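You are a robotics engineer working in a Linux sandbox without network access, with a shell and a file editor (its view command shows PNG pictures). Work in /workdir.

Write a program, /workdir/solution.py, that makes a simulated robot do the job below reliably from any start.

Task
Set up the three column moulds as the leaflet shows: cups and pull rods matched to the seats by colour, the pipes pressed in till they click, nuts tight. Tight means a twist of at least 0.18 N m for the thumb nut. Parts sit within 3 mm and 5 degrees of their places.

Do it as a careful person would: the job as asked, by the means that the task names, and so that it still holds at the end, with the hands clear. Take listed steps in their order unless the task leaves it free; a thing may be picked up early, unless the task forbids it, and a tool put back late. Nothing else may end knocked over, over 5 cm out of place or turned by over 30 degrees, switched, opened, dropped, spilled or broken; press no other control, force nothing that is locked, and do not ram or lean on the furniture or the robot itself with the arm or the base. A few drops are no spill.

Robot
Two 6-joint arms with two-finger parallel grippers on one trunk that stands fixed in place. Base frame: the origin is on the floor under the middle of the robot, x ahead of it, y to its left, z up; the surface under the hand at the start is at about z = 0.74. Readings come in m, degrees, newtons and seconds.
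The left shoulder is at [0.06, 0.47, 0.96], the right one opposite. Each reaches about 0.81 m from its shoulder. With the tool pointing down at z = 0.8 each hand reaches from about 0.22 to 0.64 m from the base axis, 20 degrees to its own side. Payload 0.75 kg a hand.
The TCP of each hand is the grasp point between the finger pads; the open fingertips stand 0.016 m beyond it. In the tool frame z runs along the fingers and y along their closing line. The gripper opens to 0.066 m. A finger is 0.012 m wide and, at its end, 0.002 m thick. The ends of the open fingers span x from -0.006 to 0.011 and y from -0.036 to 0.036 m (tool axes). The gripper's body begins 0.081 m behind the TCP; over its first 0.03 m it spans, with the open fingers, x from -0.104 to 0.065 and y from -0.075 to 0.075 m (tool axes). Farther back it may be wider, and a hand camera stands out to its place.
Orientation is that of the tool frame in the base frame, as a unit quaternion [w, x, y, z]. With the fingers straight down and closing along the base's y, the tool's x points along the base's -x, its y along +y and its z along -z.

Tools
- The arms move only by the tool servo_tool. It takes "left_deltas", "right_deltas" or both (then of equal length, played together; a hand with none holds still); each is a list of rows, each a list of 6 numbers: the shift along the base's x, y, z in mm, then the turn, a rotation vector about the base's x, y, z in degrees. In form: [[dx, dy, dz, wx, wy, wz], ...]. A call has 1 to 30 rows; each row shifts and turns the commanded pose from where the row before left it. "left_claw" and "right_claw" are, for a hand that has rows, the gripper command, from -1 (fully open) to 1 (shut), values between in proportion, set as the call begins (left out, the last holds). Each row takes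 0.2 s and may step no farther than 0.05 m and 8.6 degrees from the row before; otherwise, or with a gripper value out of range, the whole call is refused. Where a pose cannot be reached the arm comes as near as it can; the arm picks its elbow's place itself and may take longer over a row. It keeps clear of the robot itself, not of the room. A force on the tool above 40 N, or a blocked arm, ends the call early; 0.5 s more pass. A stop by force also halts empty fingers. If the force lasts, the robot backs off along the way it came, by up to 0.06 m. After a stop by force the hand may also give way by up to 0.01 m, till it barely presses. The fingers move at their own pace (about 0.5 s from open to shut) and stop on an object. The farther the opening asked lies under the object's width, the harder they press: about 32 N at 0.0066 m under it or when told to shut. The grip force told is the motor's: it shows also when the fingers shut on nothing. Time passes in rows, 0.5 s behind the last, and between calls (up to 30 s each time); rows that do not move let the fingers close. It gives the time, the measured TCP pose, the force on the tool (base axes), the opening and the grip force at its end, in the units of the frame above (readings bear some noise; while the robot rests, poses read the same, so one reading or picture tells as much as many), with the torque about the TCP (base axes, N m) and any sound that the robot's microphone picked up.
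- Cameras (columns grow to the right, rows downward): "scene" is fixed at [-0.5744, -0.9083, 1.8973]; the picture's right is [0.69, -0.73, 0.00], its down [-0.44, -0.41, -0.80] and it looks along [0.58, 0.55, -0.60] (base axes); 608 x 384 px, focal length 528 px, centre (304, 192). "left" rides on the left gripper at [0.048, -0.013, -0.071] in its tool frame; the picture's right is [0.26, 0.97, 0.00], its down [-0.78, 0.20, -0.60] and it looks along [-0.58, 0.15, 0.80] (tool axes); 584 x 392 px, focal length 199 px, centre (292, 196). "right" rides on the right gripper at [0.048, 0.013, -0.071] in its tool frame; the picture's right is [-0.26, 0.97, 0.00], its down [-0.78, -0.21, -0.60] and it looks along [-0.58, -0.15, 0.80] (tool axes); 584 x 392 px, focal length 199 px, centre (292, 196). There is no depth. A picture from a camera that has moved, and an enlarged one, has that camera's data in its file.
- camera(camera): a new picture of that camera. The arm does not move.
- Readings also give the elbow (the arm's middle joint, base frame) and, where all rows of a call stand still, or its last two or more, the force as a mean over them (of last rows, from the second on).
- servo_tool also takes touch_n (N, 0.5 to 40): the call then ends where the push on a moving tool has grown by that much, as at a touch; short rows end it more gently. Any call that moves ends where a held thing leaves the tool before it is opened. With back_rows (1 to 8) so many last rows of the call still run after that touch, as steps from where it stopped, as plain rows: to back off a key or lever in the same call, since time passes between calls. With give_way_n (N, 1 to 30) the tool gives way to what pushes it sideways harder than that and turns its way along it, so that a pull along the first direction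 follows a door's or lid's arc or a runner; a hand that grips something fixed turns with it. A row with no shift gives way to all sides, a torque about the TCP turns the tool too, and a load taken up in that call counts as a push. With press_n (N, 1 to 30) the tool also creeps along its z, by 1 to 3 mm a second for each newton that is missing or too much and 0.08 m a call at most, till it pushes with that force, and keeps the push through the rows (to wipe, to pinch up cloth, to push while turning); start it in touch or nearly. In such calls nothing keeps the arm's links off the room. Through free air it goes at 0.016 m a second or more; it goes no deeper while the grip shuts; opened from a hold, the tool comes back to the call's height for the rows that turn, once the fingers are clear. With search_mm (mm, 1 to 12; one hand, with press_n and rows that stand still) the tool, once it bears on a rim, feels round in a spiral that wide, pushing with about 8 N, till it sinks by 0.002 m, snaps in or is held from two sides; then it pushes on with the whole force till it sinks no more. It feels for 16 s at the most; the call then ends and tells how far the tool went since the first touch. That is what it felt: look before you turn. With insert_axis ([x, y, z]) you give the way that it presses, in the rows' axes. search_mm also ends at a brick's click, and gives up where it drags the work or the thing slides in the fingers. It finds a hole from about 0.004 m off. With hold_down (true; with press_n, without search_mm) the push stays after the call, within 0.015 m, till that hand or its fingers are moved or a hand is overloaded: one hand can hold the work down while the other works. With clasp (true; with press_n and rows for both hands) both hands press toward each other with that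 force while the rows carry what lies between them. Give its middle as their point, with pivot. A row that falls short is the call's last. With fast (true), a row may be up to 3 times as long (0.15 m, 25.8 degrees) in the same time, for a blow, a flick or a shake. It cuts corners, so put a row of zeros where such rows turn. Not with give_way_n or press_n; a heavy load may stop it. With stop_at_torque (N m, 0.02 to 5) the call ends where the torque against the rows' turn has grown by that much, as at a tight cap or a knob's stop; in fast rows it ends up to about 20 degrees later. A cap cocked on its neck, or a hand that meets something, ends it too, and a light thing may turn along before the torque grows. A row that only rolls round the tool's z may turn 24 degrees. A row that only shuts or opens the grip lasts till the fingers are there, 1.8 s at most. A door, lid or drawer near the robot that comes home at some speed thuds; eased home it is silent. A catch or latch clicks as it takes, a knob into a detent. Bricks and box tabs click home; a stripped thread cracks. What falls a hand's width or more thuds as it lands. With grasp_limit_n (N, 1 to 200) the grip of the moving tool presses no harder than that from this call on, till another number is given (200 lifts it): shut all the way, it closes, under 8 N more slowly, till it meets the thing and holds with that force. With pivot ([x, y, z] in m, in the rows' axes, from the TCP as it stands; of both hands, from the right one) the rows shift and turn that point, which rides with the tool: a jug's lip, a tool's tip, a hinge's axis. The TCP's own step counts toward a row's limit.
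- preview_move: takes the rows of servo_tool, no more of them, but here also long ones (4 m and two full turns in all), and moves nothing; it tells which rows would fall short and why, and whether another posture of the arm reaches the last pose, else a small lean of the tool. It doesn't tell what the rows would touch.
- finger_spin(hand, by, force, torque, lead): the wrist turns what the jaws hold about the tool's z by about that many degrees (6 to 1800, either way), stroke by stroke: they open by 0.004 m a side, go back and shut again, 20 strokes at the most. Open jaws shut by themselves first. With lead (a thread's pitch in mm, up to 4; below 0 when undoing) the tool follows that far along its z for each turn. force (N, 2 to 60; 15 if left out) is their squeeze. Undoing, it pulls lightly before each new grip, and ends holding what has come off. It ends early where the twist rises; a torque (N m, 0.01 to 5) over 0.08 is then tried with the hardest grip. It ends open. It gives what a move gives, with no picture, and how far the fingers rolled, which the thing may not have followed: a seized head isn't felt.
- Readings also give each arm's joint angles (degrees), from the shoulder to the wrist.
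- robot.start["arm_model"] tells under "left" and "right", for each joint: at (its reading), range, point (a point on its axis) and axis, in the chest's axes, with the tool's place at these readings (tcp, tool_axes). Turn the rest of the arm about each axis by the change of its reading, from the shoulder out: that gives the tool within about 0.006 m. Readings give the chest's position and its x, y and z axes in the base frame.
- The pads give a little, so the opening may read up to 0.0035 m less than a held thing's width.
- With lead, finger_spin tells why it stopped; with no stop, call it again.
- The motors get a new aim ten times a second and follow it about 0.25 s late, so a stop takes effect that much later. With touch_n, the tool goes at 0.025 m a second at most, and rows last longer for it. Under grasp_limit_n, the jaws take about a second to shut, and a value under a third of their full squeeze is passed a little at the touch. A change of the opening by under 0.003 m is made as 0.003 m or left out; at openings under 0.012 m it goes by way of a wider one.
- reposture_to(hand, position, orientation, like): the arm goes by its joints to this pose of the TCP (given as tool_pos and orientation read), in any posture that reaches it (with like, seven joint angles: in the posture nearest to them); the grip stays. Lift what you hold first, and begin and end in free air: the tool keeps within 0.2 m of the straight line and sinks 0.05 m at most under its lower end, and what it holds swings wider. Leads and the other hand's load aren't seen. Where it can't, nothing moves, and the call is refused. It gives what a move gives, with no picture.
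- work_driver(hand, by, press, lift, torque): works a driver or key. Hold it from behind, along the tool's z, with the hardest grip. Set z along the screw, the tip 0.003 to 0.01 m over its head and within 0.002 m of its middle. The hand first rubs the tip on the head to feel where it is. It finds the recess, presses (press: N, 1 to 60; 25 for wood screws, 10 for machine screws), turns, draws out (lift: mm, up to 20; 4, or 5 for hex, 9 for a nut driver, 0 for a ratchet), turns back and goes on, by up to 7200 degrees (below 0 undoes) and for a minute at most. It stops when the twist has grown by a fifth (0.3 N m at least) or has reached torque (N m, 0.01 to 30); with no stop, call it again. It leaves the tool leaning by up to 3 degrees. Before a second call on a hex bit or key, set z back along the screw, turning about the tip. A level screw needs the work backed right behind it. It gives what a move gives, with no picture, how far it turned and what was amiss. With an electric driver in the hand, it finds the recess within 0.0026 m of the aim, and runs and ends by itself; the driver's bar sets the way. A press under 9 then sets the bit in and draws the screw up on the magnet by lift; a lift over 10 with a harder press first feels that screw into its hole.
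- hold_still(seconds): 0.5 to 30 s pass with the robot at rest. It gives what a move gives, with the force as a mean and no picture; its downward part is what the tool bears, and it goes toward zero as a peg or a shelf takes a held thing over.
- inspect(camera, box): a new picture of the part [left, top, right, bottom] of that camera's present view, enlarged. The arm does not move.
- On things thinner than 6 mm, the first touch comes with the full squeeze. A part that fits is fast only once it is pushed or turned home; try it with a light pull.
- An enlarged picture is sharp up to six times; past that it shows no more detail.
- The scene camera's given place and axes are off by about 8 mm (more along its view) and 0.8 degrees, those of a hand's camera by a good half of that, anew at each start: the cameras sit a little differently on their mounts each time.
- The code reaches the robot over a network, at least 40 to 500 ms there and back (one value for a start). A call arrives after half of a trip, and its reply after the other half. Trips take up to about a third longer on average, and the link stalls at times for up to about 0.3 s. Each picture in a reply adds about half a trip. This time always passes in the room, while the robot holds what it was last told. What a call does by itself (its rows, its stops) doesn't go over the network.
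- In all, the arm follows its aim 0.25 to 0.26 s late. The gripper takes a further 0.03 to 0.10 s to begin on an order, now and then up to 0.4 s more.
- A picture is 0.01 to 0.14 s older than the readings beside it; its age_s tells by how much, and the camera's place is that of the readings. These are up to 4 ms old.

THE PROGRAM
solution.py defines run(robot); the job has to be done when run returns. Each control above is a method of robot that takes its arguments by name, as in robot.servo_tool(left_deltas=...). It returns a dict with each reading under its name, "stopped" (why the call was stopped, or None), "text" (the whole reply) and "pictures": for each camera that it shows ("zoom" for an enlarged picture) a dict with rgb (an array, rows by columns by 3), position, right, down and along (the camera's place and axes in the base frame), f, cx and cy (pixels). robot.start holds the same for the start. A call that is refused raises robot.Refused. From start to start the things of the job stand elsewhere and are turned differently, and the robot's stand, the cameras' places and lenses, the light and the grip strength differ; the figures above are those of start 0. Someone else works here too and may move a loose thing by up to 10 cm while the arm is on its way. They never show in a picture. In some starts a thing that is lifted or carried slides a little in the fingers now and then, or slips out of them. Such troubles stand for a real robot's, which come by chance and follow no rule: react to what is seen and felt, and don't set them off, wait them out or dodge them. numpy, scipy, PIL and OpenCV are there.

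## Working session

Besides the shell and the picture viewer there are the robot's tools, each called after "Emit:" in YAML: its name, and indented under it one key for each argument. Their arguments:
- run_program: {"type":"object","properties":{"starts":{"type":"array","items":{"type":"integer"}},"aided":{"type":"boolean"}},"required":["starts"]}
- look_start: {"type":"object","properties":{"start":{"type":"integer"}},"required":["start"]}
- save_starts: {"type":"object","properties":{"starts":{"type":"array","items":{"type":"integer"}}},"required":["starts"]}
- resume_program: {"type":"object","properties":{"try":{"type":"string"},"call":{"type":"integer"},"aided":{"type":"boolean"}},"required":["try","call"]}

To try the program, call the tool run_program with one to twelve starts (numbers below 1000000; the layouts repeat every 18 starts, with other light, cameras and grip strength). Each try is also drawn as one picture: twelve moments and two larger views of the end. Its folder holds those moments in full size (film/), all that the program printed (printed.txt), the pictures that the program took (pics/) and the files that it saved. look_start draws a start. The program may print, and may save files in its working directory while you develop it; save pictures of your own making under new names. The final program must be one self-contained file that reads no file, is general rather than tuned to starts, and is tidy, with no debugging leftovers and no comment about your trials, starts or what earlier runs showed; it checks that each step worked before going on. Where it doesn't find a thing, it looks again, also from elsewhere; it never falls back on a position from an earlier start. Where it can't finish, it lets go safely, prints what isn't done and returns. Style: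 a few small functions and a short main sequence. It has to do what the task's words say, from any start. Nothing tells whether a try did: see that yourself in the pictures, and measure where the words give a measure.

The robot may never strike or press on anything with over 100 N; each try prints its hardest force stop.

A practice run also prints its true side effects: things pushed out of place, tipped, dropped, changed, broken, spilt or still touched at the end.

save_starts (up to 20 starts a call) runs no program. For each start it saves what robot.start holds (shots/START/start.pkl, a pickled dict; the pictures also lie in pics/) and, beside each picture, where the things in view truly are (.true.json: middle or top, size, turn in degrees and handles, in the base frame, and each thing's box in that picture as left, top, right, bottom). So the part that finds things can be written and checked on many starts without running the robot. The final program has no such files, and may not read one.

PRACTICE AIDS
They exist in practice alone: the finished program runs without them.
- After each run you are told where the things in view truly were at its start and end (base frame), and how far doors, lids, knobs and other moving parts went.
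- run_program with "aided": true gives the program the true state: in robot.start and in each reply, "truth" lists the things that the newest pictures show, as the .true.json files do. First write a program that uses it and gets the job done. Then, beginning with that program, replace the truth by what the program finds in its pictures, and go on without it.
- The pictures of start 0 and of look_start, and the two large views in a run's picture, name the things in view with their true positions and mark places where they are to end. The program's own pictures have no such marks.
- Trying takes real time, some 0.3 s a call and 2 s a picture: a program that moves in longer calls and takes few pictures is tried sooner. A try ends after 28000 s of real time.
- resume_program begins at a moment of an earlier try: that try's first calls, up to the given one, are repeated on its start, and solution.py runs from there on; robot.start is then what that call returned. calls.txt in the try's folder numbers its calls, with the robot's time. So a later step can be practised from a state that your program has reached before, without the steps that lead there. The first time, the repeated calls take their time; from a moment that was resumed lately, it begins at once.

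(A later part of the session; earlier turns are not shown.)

View /workdir/tmp/m_scene0.png

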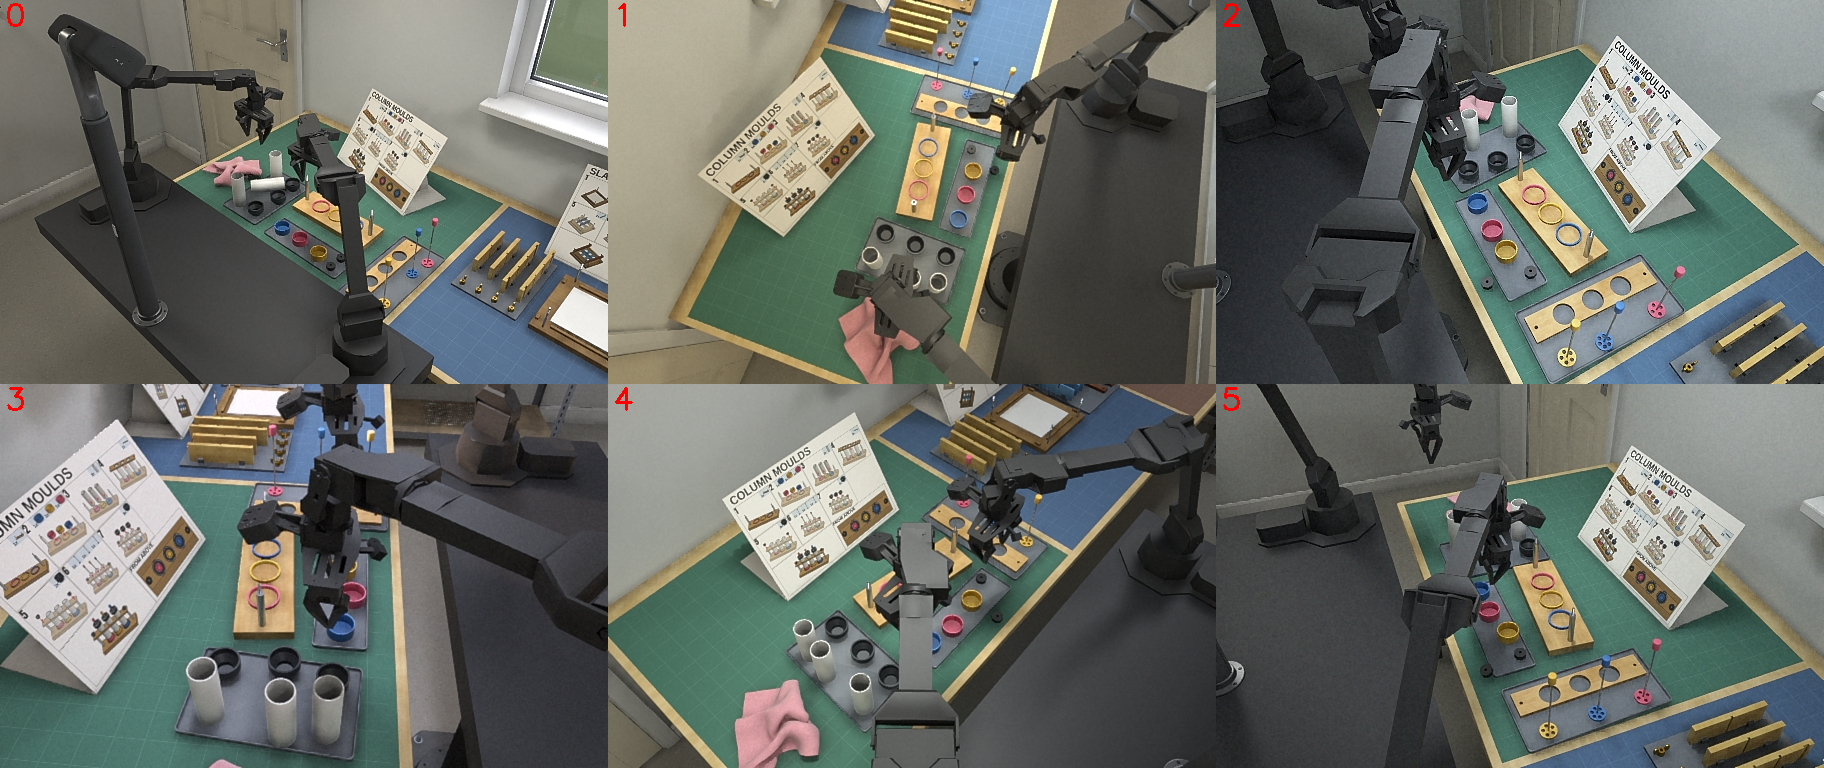

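View /workdir/tmp/m_scene1.png

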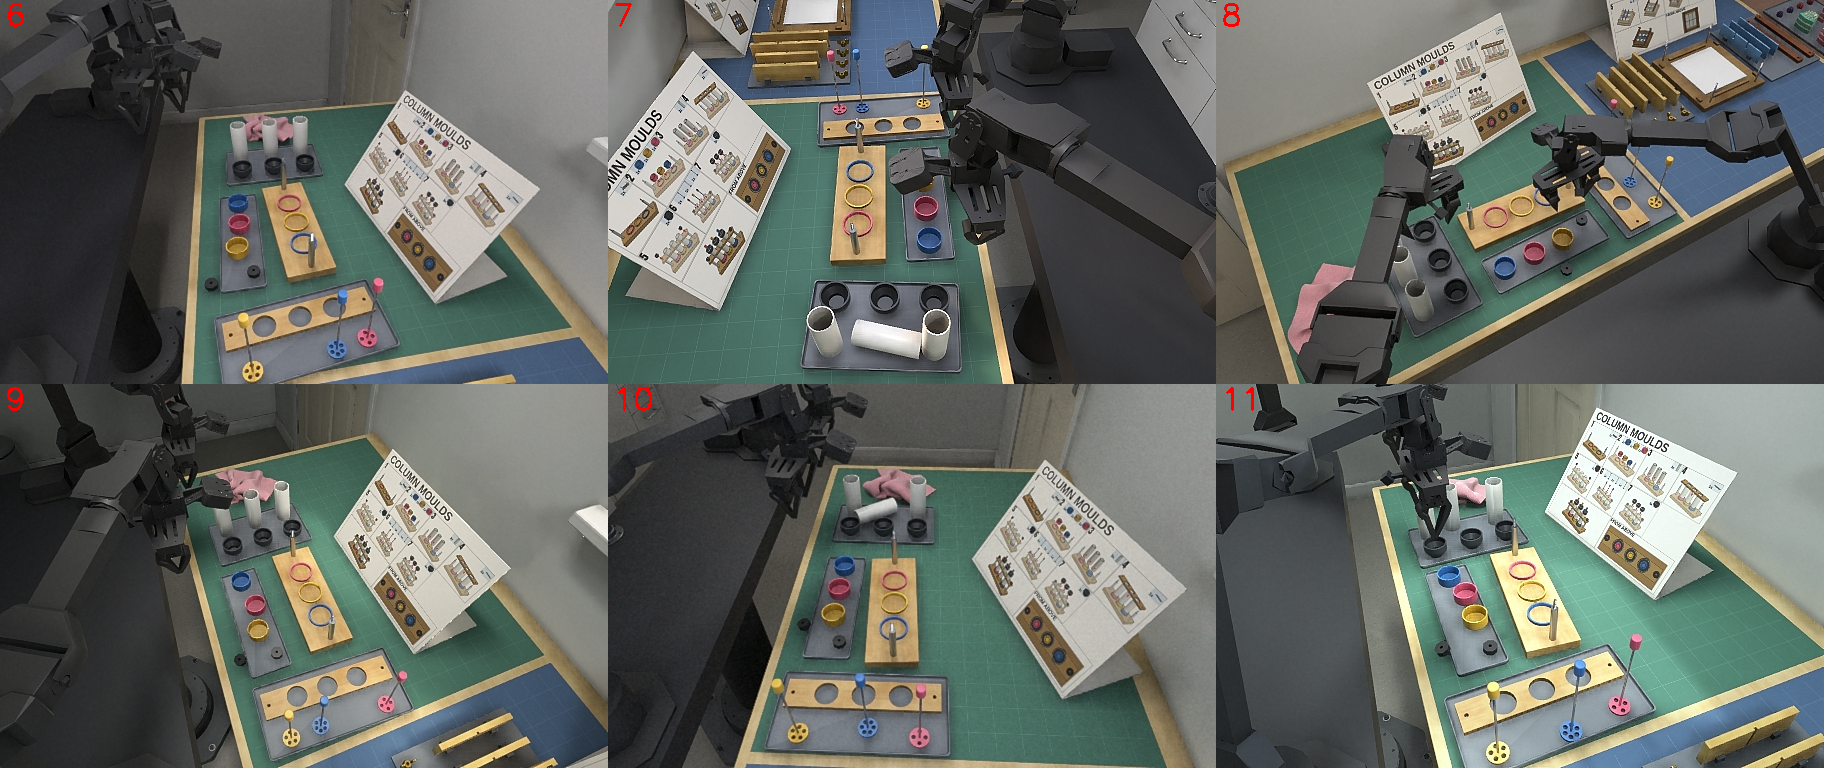

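View /workdir/tmp/m_scene2.png

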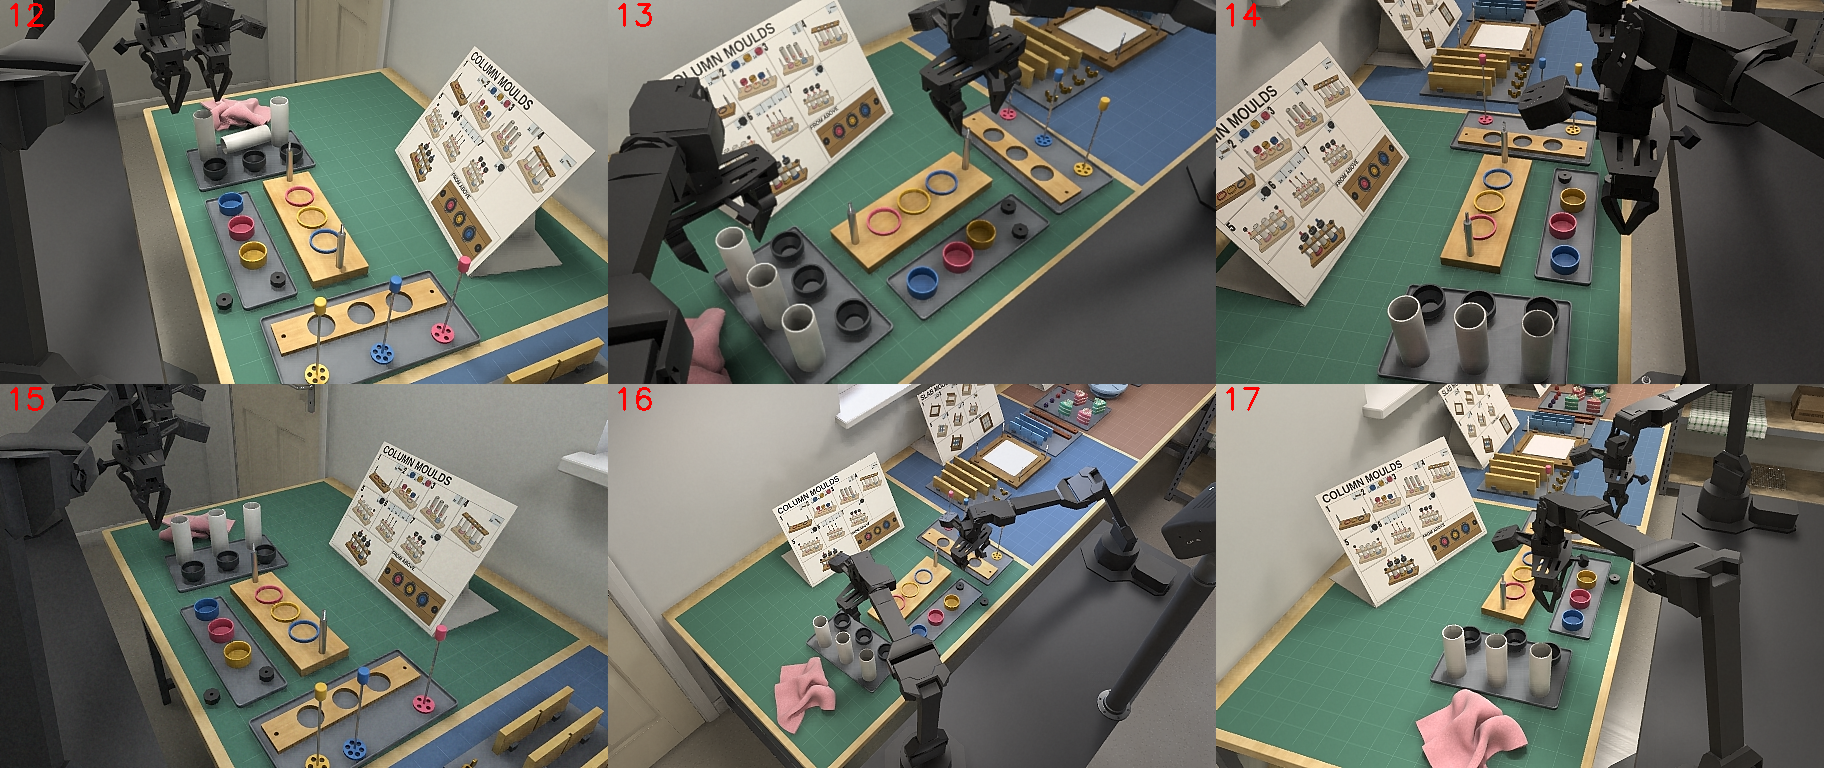

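```bash
cd /workdir; cat > solution.py <<'E'
import numpy as np, cv2
def run(robot):
    print([m for m in dir(robot) if not m.startswith('_')])
    print(robot.start.get('truth'))
    r=robot.servo_tool(right_deltas=[[10,0,0,0,-4,0]]*5, left_deltas=[[0,20,0,0,0,0]]*5)
    print(r['text']); print(r.keys(), r['pictures'].keys())
    r=robot.camera(camera='right')
    print(r['text'])
    for box in ([250,150,470,330],[260,150,365,240],[360,150,465,240],[260,220,365,310],[360,220,465,310]):
        r=robot.inspect(camera='right',box=box)
        print(r['text'], {k:(v.shape if k=='rgb' else v) for k,v in r['pictures']['zoom'].items()})
E
```

```text
(no output)
```

Emit:
run_program:
  starts: [0]
  aided: true

```text
start 0: the program ran to its end; ended at 3 s after 7 calls; force stops 0; side effects: none; picture: runs/003_start0/film.png
truly, at the start (base frame, m): column mould base middle [0.478, -0.044, 0.803], turned -90.0 degrees; pink base cup middle [0.319, -0.026, 0.756], turned 90.0 degrees; pink pull rod middle [0.511, -0.381, 0.833], turned 89.0 degrees; pouring collar middle [0.322, 0.187, 0.761], turned 91.0 degrees; yellow base cup middle [0.309, -0.115, 0.756], turned 19.0 degrees; yellow pull rod middle [0.291, -0.378, 0.833], turned 89.0 degrees; pouring collar middle [0.418, 0.175, 0.761], turned -98.0 degrees; blue base cup middle [0.319, 0.054, 0.756], turned 90.0 degrees; blue pull rod middle [0.444, -0.371, 0.833], turned 26.0 degrees; pouring collar middle [0.506, 0.19, 0.761], turned 91.0 degrees; wooden brace middle [0.402, -0.301, 0.749], turned 179.0 degrees; mould pipe middle [0.321, 0.269, 0.804], turned 91.0 degrees; mould pipe middle [0.444, 0.257, 0.766], turned 147.0 degrees; mould pipe middle [0.505, 0.272, 0.804],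 turned 91.0 degrees; thumb nut middle [0.295, -0.178, 0.753], turned 90.0 degrees; thumb nut middle [0.343, -0.178, 0.753], turned 90.0 degrees
truly, at the end (base frame, m): column mould base middle [0.478, -0.044, 0.803], turned -90.0 degrees; pink base cup middle [0.319, -0.026, 0.756], turned 90.0 degrees; pink pull rod middle [0.511, -0.381, 0.833], turned 89.0 degrees; pouring collar middle [0.322, 0.187, 0.761], turned 91.0 degrees; yellow base cup middle [0.309, -0.115, 0.756], turned 19.0 degrees; yellow pull rod middle [0.291, -0.378, 0.833], turned 89.0 degrees; pouring collar middle [0.418, 0.175, 0.761], turned -98.0 degrees; blue base cup middle [0.319, 0.054, 0.756], turned 90.0 degrees; blue pull rod middle [0.444, -0.371, 0.833], turned 26.0 degrees; pouring collar middle [0.506, 0.19, 0.761], turned 91.0 degrees; wooden brace middle [0.402, -0.301, 0.749], turned 179.0 degrees; mould pipe middle [0.321, 0.269, 0.804], turned 91.0 degrees; mould pipe middle [0.444, 0.257, 0.766], turned 147.0 degrees; mould pipe middle [0.505, 0.272, 0.804], turned 91.0 degrees; thumb nut middle [0.295, -0.178, 0.753], turned 90.0 degrees; thumb nut middle [0.343, -0.178, 0.753], turned 90.0 degrees
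]
right_orientation: [0.16, -0.004, 0.987, -0.015]
right_force: [6.6, 9.2, 0.9]
right_torque: [-0.09, 0.1, 0.04]
right_opening: 0.0661
right_gripper_force: 0.0
right_joint angles: [56.5, 29.4, 0.0, 64.6, -16.6, 77.5, 58.3]
right_elbow: [0.1701, -0.304, 1.1921]
left joints allow a turn about the tool's z of: [200.0, -140.0]
right joints allow a turn about the tool's z of: [110.0, -230.0]
chest position: [0.0, -0.0001, 0.96]
chest axes: [[1.0, 0.0, 0.0], [0.0, 1.0, 0.0], [0.0, 0.0, 1.0]]
dict_keys(['stopped', 'text', 't', 'left_tool_pos', 'left_orientation', 'left_force', 'left_torque', 'left_opening', 'left_gripper_force', 'left_joint angles', 'left_elbow', 'right_tool_pos', 'right_orientation', 'right_force', 'right_torque', 'right_opening', 'right_gripper_force', 'right_joint angles', 'right_elbow', "left joints allow a turn about the tool's z of", "right joints allow a turn about the tool's z of", 'chest position', 'chest axes', 'truth', 'pictures']) dict_keys([])
taken
2.18 times; it has an f, cx and cy of its own {'position': array([ 0.3291, -0.0459,  1.0333]), 'right': array([0.2381, 0.9699, 0.051 ]), 'down': array([ 0.5468, -0.1773,  0.8183]), 'along': array([ 0.8027, -0.167 , -0.5726]), 'f': 432.8, 'cx': 143.9, 'cy': 100.2, 'age_s': 0.073, 'rgb': (392, 584, 3)}
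4.36 times; it has an f, cx and cy of its own {'position': array([ 0.3291, -0.0459,  1.0333]), 'right': array([0.2381, 0.9699, 0.051 ]), 'down': array([ 0.5467, -0.1772,  0.8184]), 'along': array([ 0.8028, -0.167 , -0.5725]), 'f': 865.5, 'cx': 202.7, 'cy': 200.4, 'age_s': 0.09, 'rgb': (392, 584, 3)}
4.36 times; it has an f, cx and cy of its own {'position': array([ 0.3291, -0.0459,  1.0333]), 'right': array([0.2381, 0.9699, 0.051 ]), 'down': array([ 0.5467, -0.1772,  0.8184]), 'along': array([ 0.8028, -0.167 , -0.5725]), 'f': 865.5, 'cx': -232.8, 'cy': 200.4, 'age_s': 0.097, 'rgb': (392, 584, 3)}
4.36 times; it has an f, cx and cy of its own {'position': array([ 0.3291, -0.0459,  1.0333]), 'right': array([0.2381, 0.9699, 0.051 ]), 'down': array([ 0.5467, -0.1772,  0.8184]), 'along': array([ 0.8028, -0.167 , -0.5725]), 'f': 865.5, 'cx': 202.7, 'cy': -104.5, 'age_s': 0.071, 'rgb': (392, 584, 3)}
4.36 times; it has an f, cx and cy of its own {'position': array([ 0.3291, -0.0459,  1.0333]), 'right': array([0.238 , 0.9699, 0.051 ]), 'down': array([ 0.5466, -0.1772,  0.8184]), 'along': array([ 0.8028, -0.167 , -0.5725]), 'f': 865.5, 'cx': -232.8, 'cy': -104.5, 'age_s': 0.088, 'rgb': (392, 584, 3)}
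```

```bash
cd /workdir; ls -R runs/003_start0; cat runs/003_start0/calls.txt; head -c 5000 runs/003_start0/printed.txt | cut -c1-600
```

```text
runs/003_start0:
calls.txt
film
film.png
pics
printed.txt
solution.py

runs/003_start0/film:
00_0s.png
01_0s.png
02_0s.png
03_0s.png
04_0s.png
05_0s.png
06_3s.png
07_3s.png
08_3s.png
09_3s.png
10_3s.png
11_3s.png

runs/003_start0/pics:
000_left.json
000_left.png
000_right.json
000_right.png
000_scene.json
000_scene.png
002_right.json
002_right.png
003_zoom.json
003_zoom.png
004_zoom.json
004_zoom.png
005_zoom.json
005_zoom.png
006_zoom.json
006_zoom.png
007_zoom.json
007_zoom.png
1 1.9 s servo_tool
2 2.0 s camera
3 2.1 s inspect
4 2.3 s inspect
5 2.4 s inspect
6 2.5 s inspect
7 2.7 s inspect
['Refused', 'start']
[{'name': 'column mould base', 'centre': [0.478, -0.044, 0.803], 'size': [0.31, 0.11, 0.127], 'yaw': -90.0, 'tilt': 0, 'foot_top_z': [0.74, 0.867]}, {'name': 'pink base cup', 'centre': [0.319, -0.026, 0.756], 'size': [0.051, 0.051, 0.024], 'yaw': 90.0, 'tilt': 0, 'foot_top_z': [0.744, 0.768]}, {'name': 'pink pull rod', 'centre': [0.511, -0.381, 0.833], 'size': [0.036, 0.036, 0.178], 'yaw': 89.0, 'tilt': 0, 'foot_top_z': [0.744, 0.922]}, {'name': 'pouring collar', 'centre': [0.322, 0.187, 0.761], 'size': [0.056, 0.056, 0.034], 'yaw': 91.0, 'tilt': 0, 'foot_top_z': [0.744, 0.778]}, {'name': 'yel
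t: 1.9
left_tool_pos: [0.3629, 0.3092, 1.0308]
left_orientation: [-0.011, 0.001, 1.0, 0.004]
left_force: [5.6, -3.1, 2.3]
left_torque: [0.02, -0.01, 0.05]
left_opening: 0.0661
left_gripper_force: 0.1
left_joint angles: [27.9, -2.0, 0.0, 98.0, 0.2, 85.3, 27.7]
left_elbow: [0.1029, 0.447, 1.262]
right_tool_pos: [0.3983, -0.0601, 0.9817]
right_orientation: [0.16, -0.004, 0.987, -0.015]
right_force: [6.6, 9.2, 0.9]
right_torque: [-0.09, 0.1, 0.04]
right_opening: 0.0661
right_gripper_force: 0.0
right_joint angles: [56.5, 29.4, 0.0, 64.6, -16.6, 77.5, 58.3]
right_elbow: [0.1701, -0.304, 1.1921]
left joints allow a turn about the tool's z of: [200.0, -140.0]
right joints allow a turn about the tool's z of: [110.0, -230.0]
chest position: [0.0, -0.0001, 0.96]
chest axes: [[1.0, 0.0, 0.0], [0.0, 1.0, 0.0], [0.0, 0.0, 1.0]]
dict_keys(['stopped', 'text', 't', 'left_tool_pos', 'left_orientation', 'left_force', 'left_torque', 'left_opening', 'left_gripper_force', 'left_joint angles', 'left_elbow', 'right_tool_pos', 'right_orientation', 'right_force', 'right_torque', 'right_opening', 'right_gripper_force', 'right_joint angles', 'right_elbow', "left joints allow a turn about the tool's z of", "right joints allow a turn about the tool's z of", 'chest position', 'chest axes', 'truth', 'pictures']) dict_keys([])
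taken
2.18 times; it has an f, cx and cy of its own {'position': array([ 0.3291, -0.0459,  1.0333]), 'right': array([0.2381, 0.9699, 0.051 ]), 'down': array([ 0.5468, -0.1773,  0.8183]), 'along': array([ 0.8027, -0.167 , -0.5726]), 'f': 432.8, 'cx': 143.9, 'cy': 100.2, 'age_s': 0.073, 'rgb': (392, 584, 3)}
4.36 times; it has an f, cx and cy of its own {'position': array([ 0.3291, -0.0459,  1.0333]), 'right': array([0.2381, 0.9699, 0.051 ]), 'down': array([ 0.5467, -0.1772,  0.8184]), 'along': array([ 0.8028, -0.167 , -0.5725]), 'f': 865.5, 'cx': 202.7, 'cy': 200.4, 'age_s': 0.09, 'rgb': (392, 584, 3)}
4.36 times; it has an f, cx and cy of its own {'position': array([ 0.3291, -0.0459,  1.0333]), 'right': array([0.2381, 0.9699, 0.051 ]), 'down': array([ 0.5467, -0.1772,  0.8184]), 'along': array([ 0.8028, -0.167 , -0.5725]), 'f': 865.5, 'cx': -232.8, 'cy': 200.4, 'age_s': 0.097, 'rgb': (392, 584, 3)}
4.36 times; it has an f, cx and cy of its own {'position': array([ 0.3291, -0.0459,  1.0333]), 'right': array([0.2381, 0.9699, 0.051 ]), 'down': array([ 0.5467, -0.1772,  0.8184]), 'along': array([ 0.8028, -0.167 , -0.5725]), 'f': 865.5, 'cx': 202.7, 'cy': -104.5, 'age_s': 0.071, 'rgb': (392, 584, 3)}
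4.36 times; it has an f, cx and cy of its own {'position': array([ 0.3291, -0.0459,  1.0333]), 'right': array([0.238 , 0.9699, 0.0
```

View /workdir/runs/003_start0/film.png

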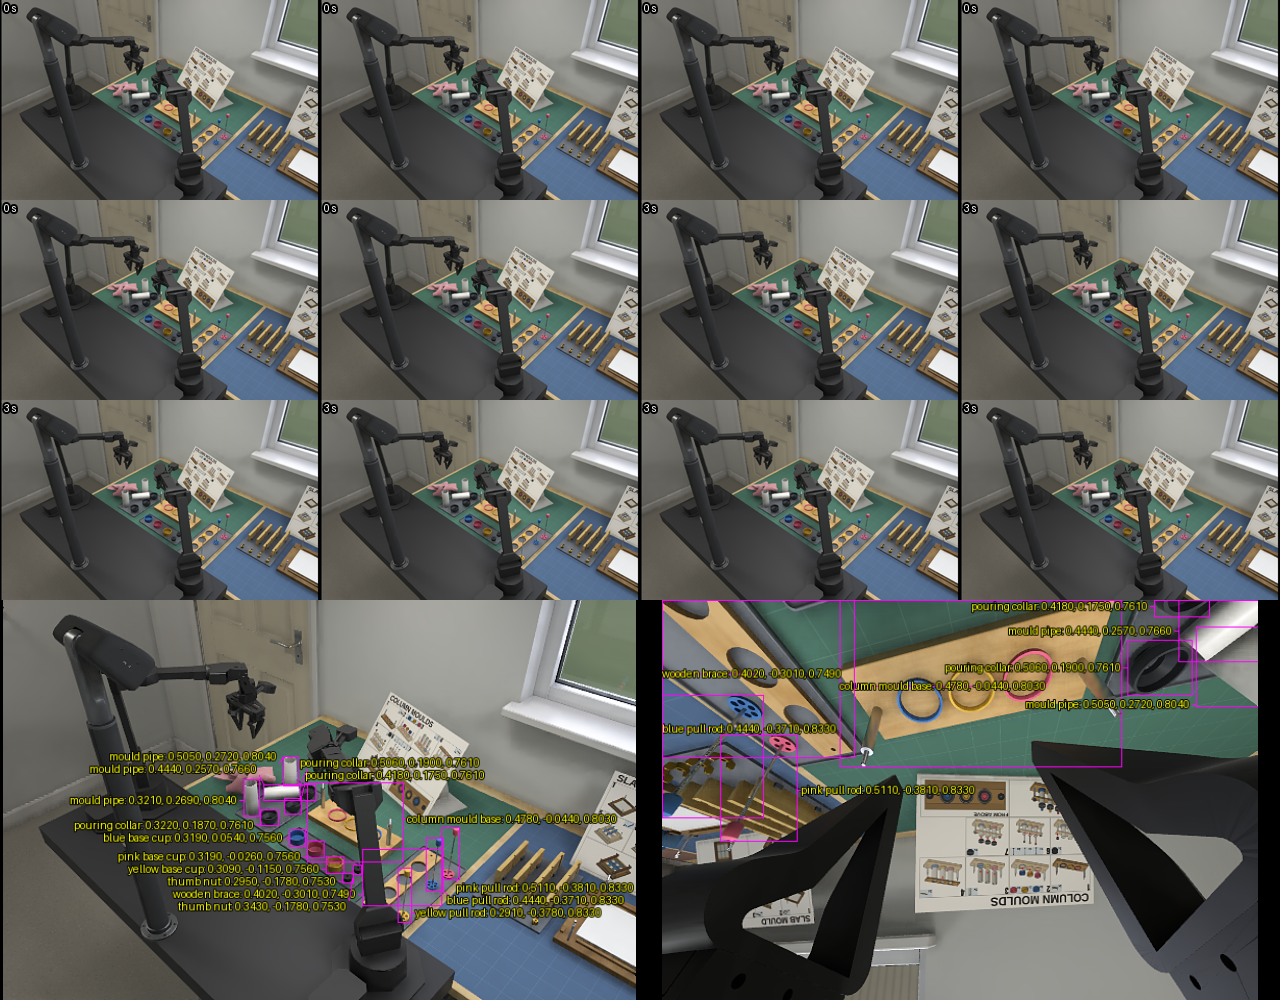

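```bash
cd /workdir; cat > solution.py <<'E'
import numpy as np, cv2
def run(robot):
    r=robot.servo_tool(right_deltas=[[20,0,0,0,-2,0]]*5, left_deltas=[[0,20,0,0,0,0]]*5)
    r=robot.camera(camera='right')
    for y in (170,225,280,335):
      for x in (230,310,390):
        r=robot.inspect(camera='right',box=[x,y,x+97,y+57])
E
python3 -c "
import cv2,numpy as np
a=[cv2.imread(f'runs/003_start0/pics/00{i}_zoom.png')[::-1,::-1] for i in (7,6,5,4)]
cv2.imwrite('tmp/a.png',cv2.resize(np.vstack([np.hstack(a[:2]),np.hstack(a[2:])]),None,fx=1.5,fy=1.5,interpolation=cv2.INTER_CUBIC))"
```

```text
(no output)
```

View /workdir/tmp/a.png

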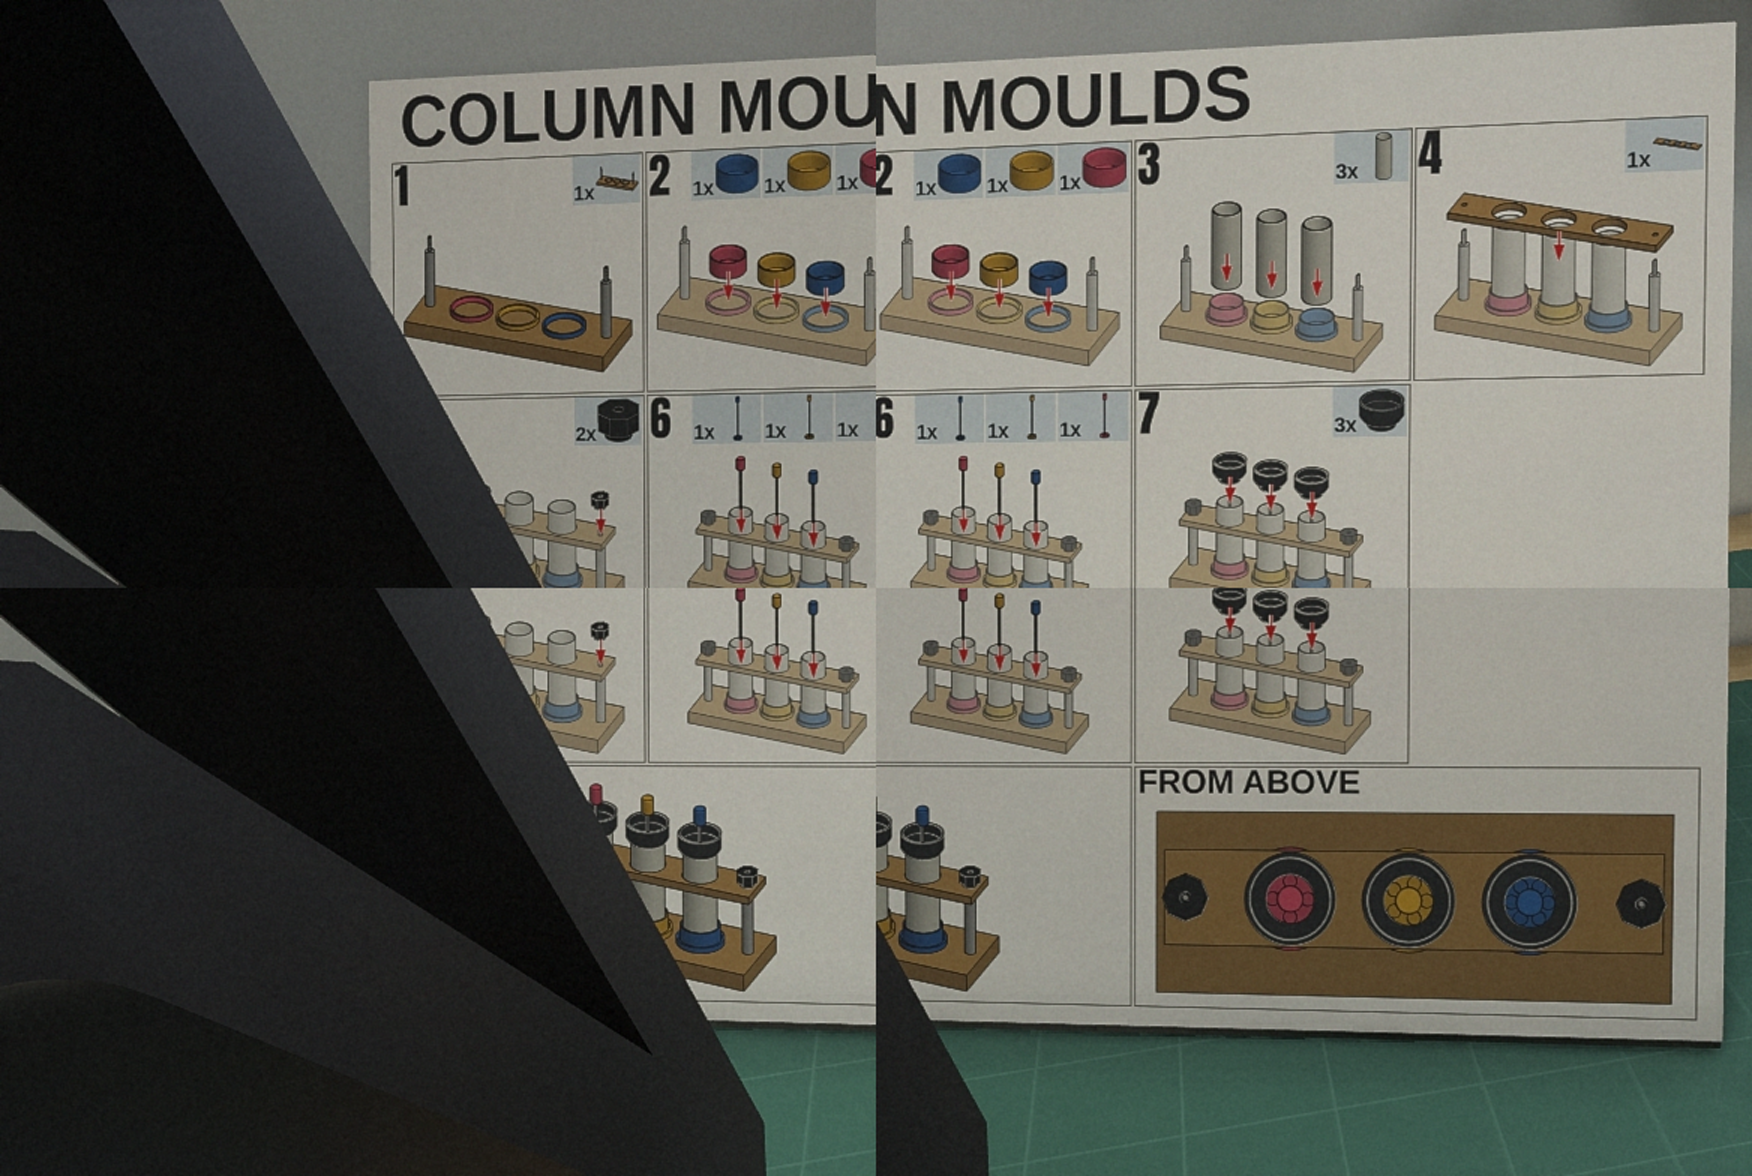

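```bash
cd /workdir
cat > tmp/reach.py <<'E'
import json,numpy as np
for s in range(18):
    T=json.load(open(f'shots/{s}/pics/000_scene.true.json'))['things']
    b=[t for t in T if t['name']=='column mould base'][0]
    c=np.array(b['centre'][:2]);a=np.radians(b['yaw']);u=np.array([np.cos(a),np.sin(a)])
    print(s,' | '.join('%.3f %.3f'%tuple(np.linalg.norm(c+k*u-[.06,y]) for y in (.47,-.47)) for k in (-.135,-.07,0,.07,.135)))
E
python3 tmp/reach.py
cat > solution.py <<'E'
import numpy as np, cv2, os, time, pickle
from scipy.spatial.transform import Rotation as Ro
def rot(q): return Ro.from_quat([q[1],q[2],q[3],q[0]])
def run(robot):
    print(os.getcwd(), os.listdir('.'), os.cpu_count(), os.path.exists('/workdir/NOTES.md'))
    r=robot.start
    p=np.array(r['right_tool_pos']);R=rot(r['right_orientation'])
    def mv(d,n=1,**k):
        nonlocal p,R
        t=time.time()
        rows=[list(np.array(d,float)/n)]*n
        r=robot.servo_tool(right_deltas=rows,**k)
        p=p+np.array(d[:3])/1000; R=Ro.from_rotvec(d[3:],degrees=True)*R
        print(d,n,'err',np.round((r['right_tool_pos']-p)*1000,1),np.round((rot(r['right_orientation'])*R.inv()).as_rotvec(degrees=True),1),'F',r['right_force'],r['stopped'],'%.2f'%(time.time()-t),r['t'])
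    mv([0,0,0,0,0,0]);mv([0,0,0,0,0,0],5)
    mv([80,-80,-60,0,0,0],6);mv([0,0,0,0,0,0]);mv([0,0,0,0,0,0],10)
    for i in range(6): mv([1,0,0,0,0,0])
    for i in range(10): mv([-1,0,0,0,0,0])
    for i in range(8): mv([0,1,0,0,0,0])
    for i in range(8): mv([0,-1,0,0,0,0])
    for i in range(8): mv([0,0,2,0,0,0])
    for i in range(8): mv([0,0,-2,0,0,0])
    mv([0,0,40,0,0,0],4);mv([0,0,-40,0,0,0],4);mv([0,0,40,0,0,0],20);mv([0,0,-40,0,0,0],20)
    t=time.time();robot.camera(camera='right');print(time.time()-t)
E
```

```text
0 0.564 0.700 | 0.610 0.649 | 0.663 0.597 | 0.718 0.549 | 0.772 0.509
1 0.628 0.657 | 0.681 0.615 | 0.739 0.575 | 0.800 0.541 | 0.857 0.516
2 0.630 0.654 | 0.682 0.612 | 0.740 0.571 | 0.800 0.536 | 0.857 0.510
3 0.639 0.661 | 0.691 0.620 | 0.749 0.581 | 0.809 0.548 | 0.866 0.524
4 0.622 0.726 | 0.658 0.672 | 0.700 0.616 | 0.747 0.564 | 0.794 0.518
5 0.552 0.810 | 0.583 0.754 | 0.623 0.697 | 0.668 0.642 | 0.713 0.594
6 0.652 0.696 | 0.701 0.655 | 0.757 0.615 | 0.814 0.582 | 0.870 0.557
7 0.637 0.671 | 0.683 0.623 | 0.735 0.576 | 0.790 0.533 | 0.843 0.498
8 0.561 0.737 | 0.602 0.684 | 0.651 0.630 | 0.703 0.580 | 0.754 0.537
9 0.641 0.686 | 0.686 0.639 | 0.738 0.592 | 0.793 0.551 | 0.846 0.518
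10 0.631 0.647 | 0.682 0.603 | 0.739 0.560 | 0.799 0.523 | 0.855 0.494
11 0.654 0.677 | 0.696 0.628 | 0.746 0.578 | 0.799 0.534 | 0.850 0.497
12 0.629 0.669 | 0.675 0.622 | 0.729 0.574 | 0.785 0.532 | 0.838 0.498
13 0.547 0.683 | 0.596 0.632 | 0.651 0.581 | 0.709 0.534 | 0.765 0.495
14 0.651 0.684 | 0.695 0.637 | 0.747 0.591 | 0.801 0.549 | 0.853 0.516
15 0.619 0.667 | 0.667 0.621 | 0.722 0.574 | 0.780 0.533 | 0.834 0.501
16 0.515 0.788 | 0.556 0.736 | 0.605 0.684 | 0.657 0.634 | 0.709 0.592
17 0.653 0.681 | 0.697 0.633 | 0.747 0.584 | 0.800 0.540 | 0.851 0.505
```

Emit:
run_program:
  starts: [0]

```text
start 0: the program ran to its end; ended at 58 s after 58 calls; force stops 0; side effects: none; picture: runs/004_start0/film.png
truly, at the start (base frame, m): column mould base middle [0.478, -0.044, 0.803], turned -90.0 degrees; pink base cup middle [0.319, -0.026, 0.756], turned 90.0 degrees; pink pull rod middle [0.511, -0.381, 0.833], turned 89.0 degrees; pouring collar middle [0.322, 0.187, 0.761], turned 91.0 degrees; yellow base cup middle [0.309, -0.115, 0.756], turned 19.0 degrees; yellow pull rod middle [0.291, -0.378, 0.833], turned 89.0 degrees; pouring collar middle [0.418, 0.175, 0.761], turned -98.0 degrees; blue base cup middle [0.319, 0.054, 0.756], turned 90.0 degrees; blue pull rod middle [0.444, -0.371, 0.833], turned 26.0 degrees; pouring collar middle [0.506, 0.19, 0.761], turned 91.0 degrees; wooden brace middle [0.402, -0.301, 0.749], turned 179.0 degrees; mould pipe middle [0.321, 0.269, 0.804], turned 91.0 degrees; mould pipe middle [0.444, 0.257, 0.766], turned 147.0 degrees; mould pipe middle [0.505, 0.272, 0.804], turned 91.0 degrees; thumb nut middle [0.295, -0.178, 0.753], turned 90.0 degrees; thumb nut middle [0.343, -0.178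, 0.753], turned 90.0 degrees
truly, at the end (base frame, m): column mould base middle [0.478, -0.044, 0.803], turned -90.0 degrees; pink base cup middle [0.319, -0.026, 0.756], turned 90.0 degrees; pink pull rod middle [0.511, -0.381, 0.833], turned 89.0 degrees; pouring collar middle [0.322, 0.187, 0.761], turned 91.0 degrees; yellow base cup middle [0.309, -0.115, 0.756], turned 19.0 degrees; yellow pull rod middle [0.291, -0.378, 0.833], turned 89.0 degrees; pouring collar middle [0.418, 0.175, 0.761], turned -98.0 degrees; blue base cup middle [0.319, 0.054, 0.756], turned 90.0 degrees; blue pull rod middle [0.444, -0.371, 0.833], turned 26.0 degrees; pouring collar middle [0.506, 0.19, 0.761], turned 91.0 degrees; wooden brace middle [0.402, -0.301, 0.749], turned 179.0 degrees; mould pipe middle [0.321, 0.269, 0.804], turned 91.0 degrees; mould pipe middle [0.444, 0.257, 0.766], turned 147.0 degrees; mould pipe middle [0.505, 0.272, 0.804], turned 91.0 degrees; thumb nut middle [0.295, -0.178, 0.753], turned 90.0 degrees; thumb nut middle [0.343, -0.178, 0.753], turned 90.0 degrees
 ] F [-2.0, -1.7, 0.0] None 1.74 28.4
[0, -1, 0, 0, 0, 0] 1 err [-0.7 -0.6  0.7] [ 0.3  0.3 -0. ] F [2.7, 1.0, 0.8] None 0.85 29.2
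[0, -1, 0, 0, 0, 0] 1 err [-0.7  0.4  0.2] [ 0.3  0.3 -0. ] F [5.0, 3.7, 0.6] None 0.93 30.0
[0, -1, 0, 0, 0, 0] 1 err [-1.5  0.6 -1.2] [ 0.2  0.5 -0. ] F [4.6, 4.9, 0.5] None 0.79 30.8
[0, -1, 0, 0, 0, 0] 1 err [-1.7  1.4 -1.6] [ 0.2  0.5 -0. ] F [6.6, 5.0, 0.7] None 0.88 31.6
[0, -1, 0, 0, 0, 0] 1 err [-2.6  1.7 -4. ] [-0.   0.7 -0. ] F [5.8, 6.4, 0.2] None 0.90 32.4
[0, -1, 0, 0, 0, 0] 1 err [-2.3  1.5 -4.8] [-0.   0.8 -0. ] F [6.5, 7.6, -0.1] None 1.04 33.2
[0, 0, 2, 0, 0, 0] 1 err [-2.7  1.  -6.8] [-0.1  0.9 -0. ] F [3.6, 4.0, -2.2] None 1.62 34.0
[0, 0, 2, 0, 0, 0] 1 err [-3.8  0.  -8.6] [-0.3  1.1 -0. ] F [1.0, -0.1, -3.5] None 1.03 34.8
[0, 0, 2, 0, 0, 0] 1 err [-4.2 -0.2 -8.6] [-0.3  1.1 -0. ] F [2.1, 2.5, -3.2] None 0.99 35.6
[0, 0, 2, 0, 0, 0] 1 err [ -4.6  -0.6 -10.1] [-0.5  1.3 -0. ] F [0.1, 1.1, -4.0] None 0.98 36.4
[0, 0, 2, 0, 0, 0] 1 err [-3.7 -0.1 -9. ] [-0.3  1.1 -0. ] F [-2.2, 0.1, -3.9] None 1.09 37.2
[0, 0, 2, 0, 0, 0] 1 err [-3.6 -0.3 -9.7] [-0.5  1.3 -0. ] F [0.0, 0.5, -3.6] None 0.96 38.0
[0, 0, 2, 0, 0, 0] 1 err [ -3.9  -0.4 -10.6] [-0.5  1.3 -0. ] F [1.1, 0.7, -4.1] None 1.16 38.8
[0, 0, 2, 0, 0, 0] 1 err [ -3.8  -0.5 -10.7] [-0.5  1.3 -0. ] F [0.7, 1.2, -3.7] None 1.93 39.6
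[0, 0, -2, 0, 0, 0] 1 err [-3.7 -0.5 -8.4] [-0.5  1.3 -0. ] F [1.8, 2.6, -2.6] None 0.78 40.4
[0, 0, -2, 0, 0, 0] 1 err [-2.9  0.5 -6.3] [-0.2  1.  -0. ] F [2.8, 4.0, -0.6] None 0.76 41.2
[0, 0, -2, 0, 0, 0] 1 err [-2.5  0.8 -4.2] [-0.1  0.9 -0. ] F [2.5, 4.2, -0.7] None 0.78 42.0
[0, 0, -2, 0, 0, 0] 1 err [-1.4  1.6 -2.8] [ 0.2  0.6 -0. ] F [6.4, 5.3, 0.9] None 0.96 42.8
[0, 0, -2, 0, 0, 0] 1 err [-1.   1.7 -1.6] [ 0.3  0.5 -0. ] F [5.3, 4.8, 0.0] None 1.07 43.6
[0, 0, -2, 0, 0, 0] 1 err [-1.2  1.7 -0.2] [ 0.3  0.5 -0.1] F [3.6, 4.3, 2.2] None 0.93 44.4
[0, 0, -2, 0, 0, 0] 1 err [-1.   1.8  0.7] [ 0.5  0.5 -0.1] F [3.9, 3.1, 0.6] None 1.56 45.2
[0, 0, -2, 0, 0, 0] 1 err [-1.9  0.9 -0.4] [ 0.3  0.5 -0.1] F [3.8, 4.0, 0.9] None 0.96 46.0
[0, 0, 40, 0, 0, 0] 4 err [ -2.7   0.  -10.2] [-0.5  1.3 -0.1] F [0.2, 0.0, -3.6] None 1.77 47.4
[0, 0, -40, 0, 0, 0] 4 err [-1.5  1.2  4. ] [ 0.7  0.  -0. ] F [1.3, 2.0, 2.1] None 1.63 48.8
[0, 0, 40, 0, 0, 0] 20 err [-2.3  0.  -9.1] [-0.3  1.1 -0.1] F [-0.5, 1.0, -2.9] None 4.54 53.4
[0, 0, -40, 0, 0, 0] 20 err [-1.4  1.   4.5] [ 0.7  0.  -0.1] F [1.3, 1.1, 1.8] None 5.46 58.0
1.6065809726715088
```

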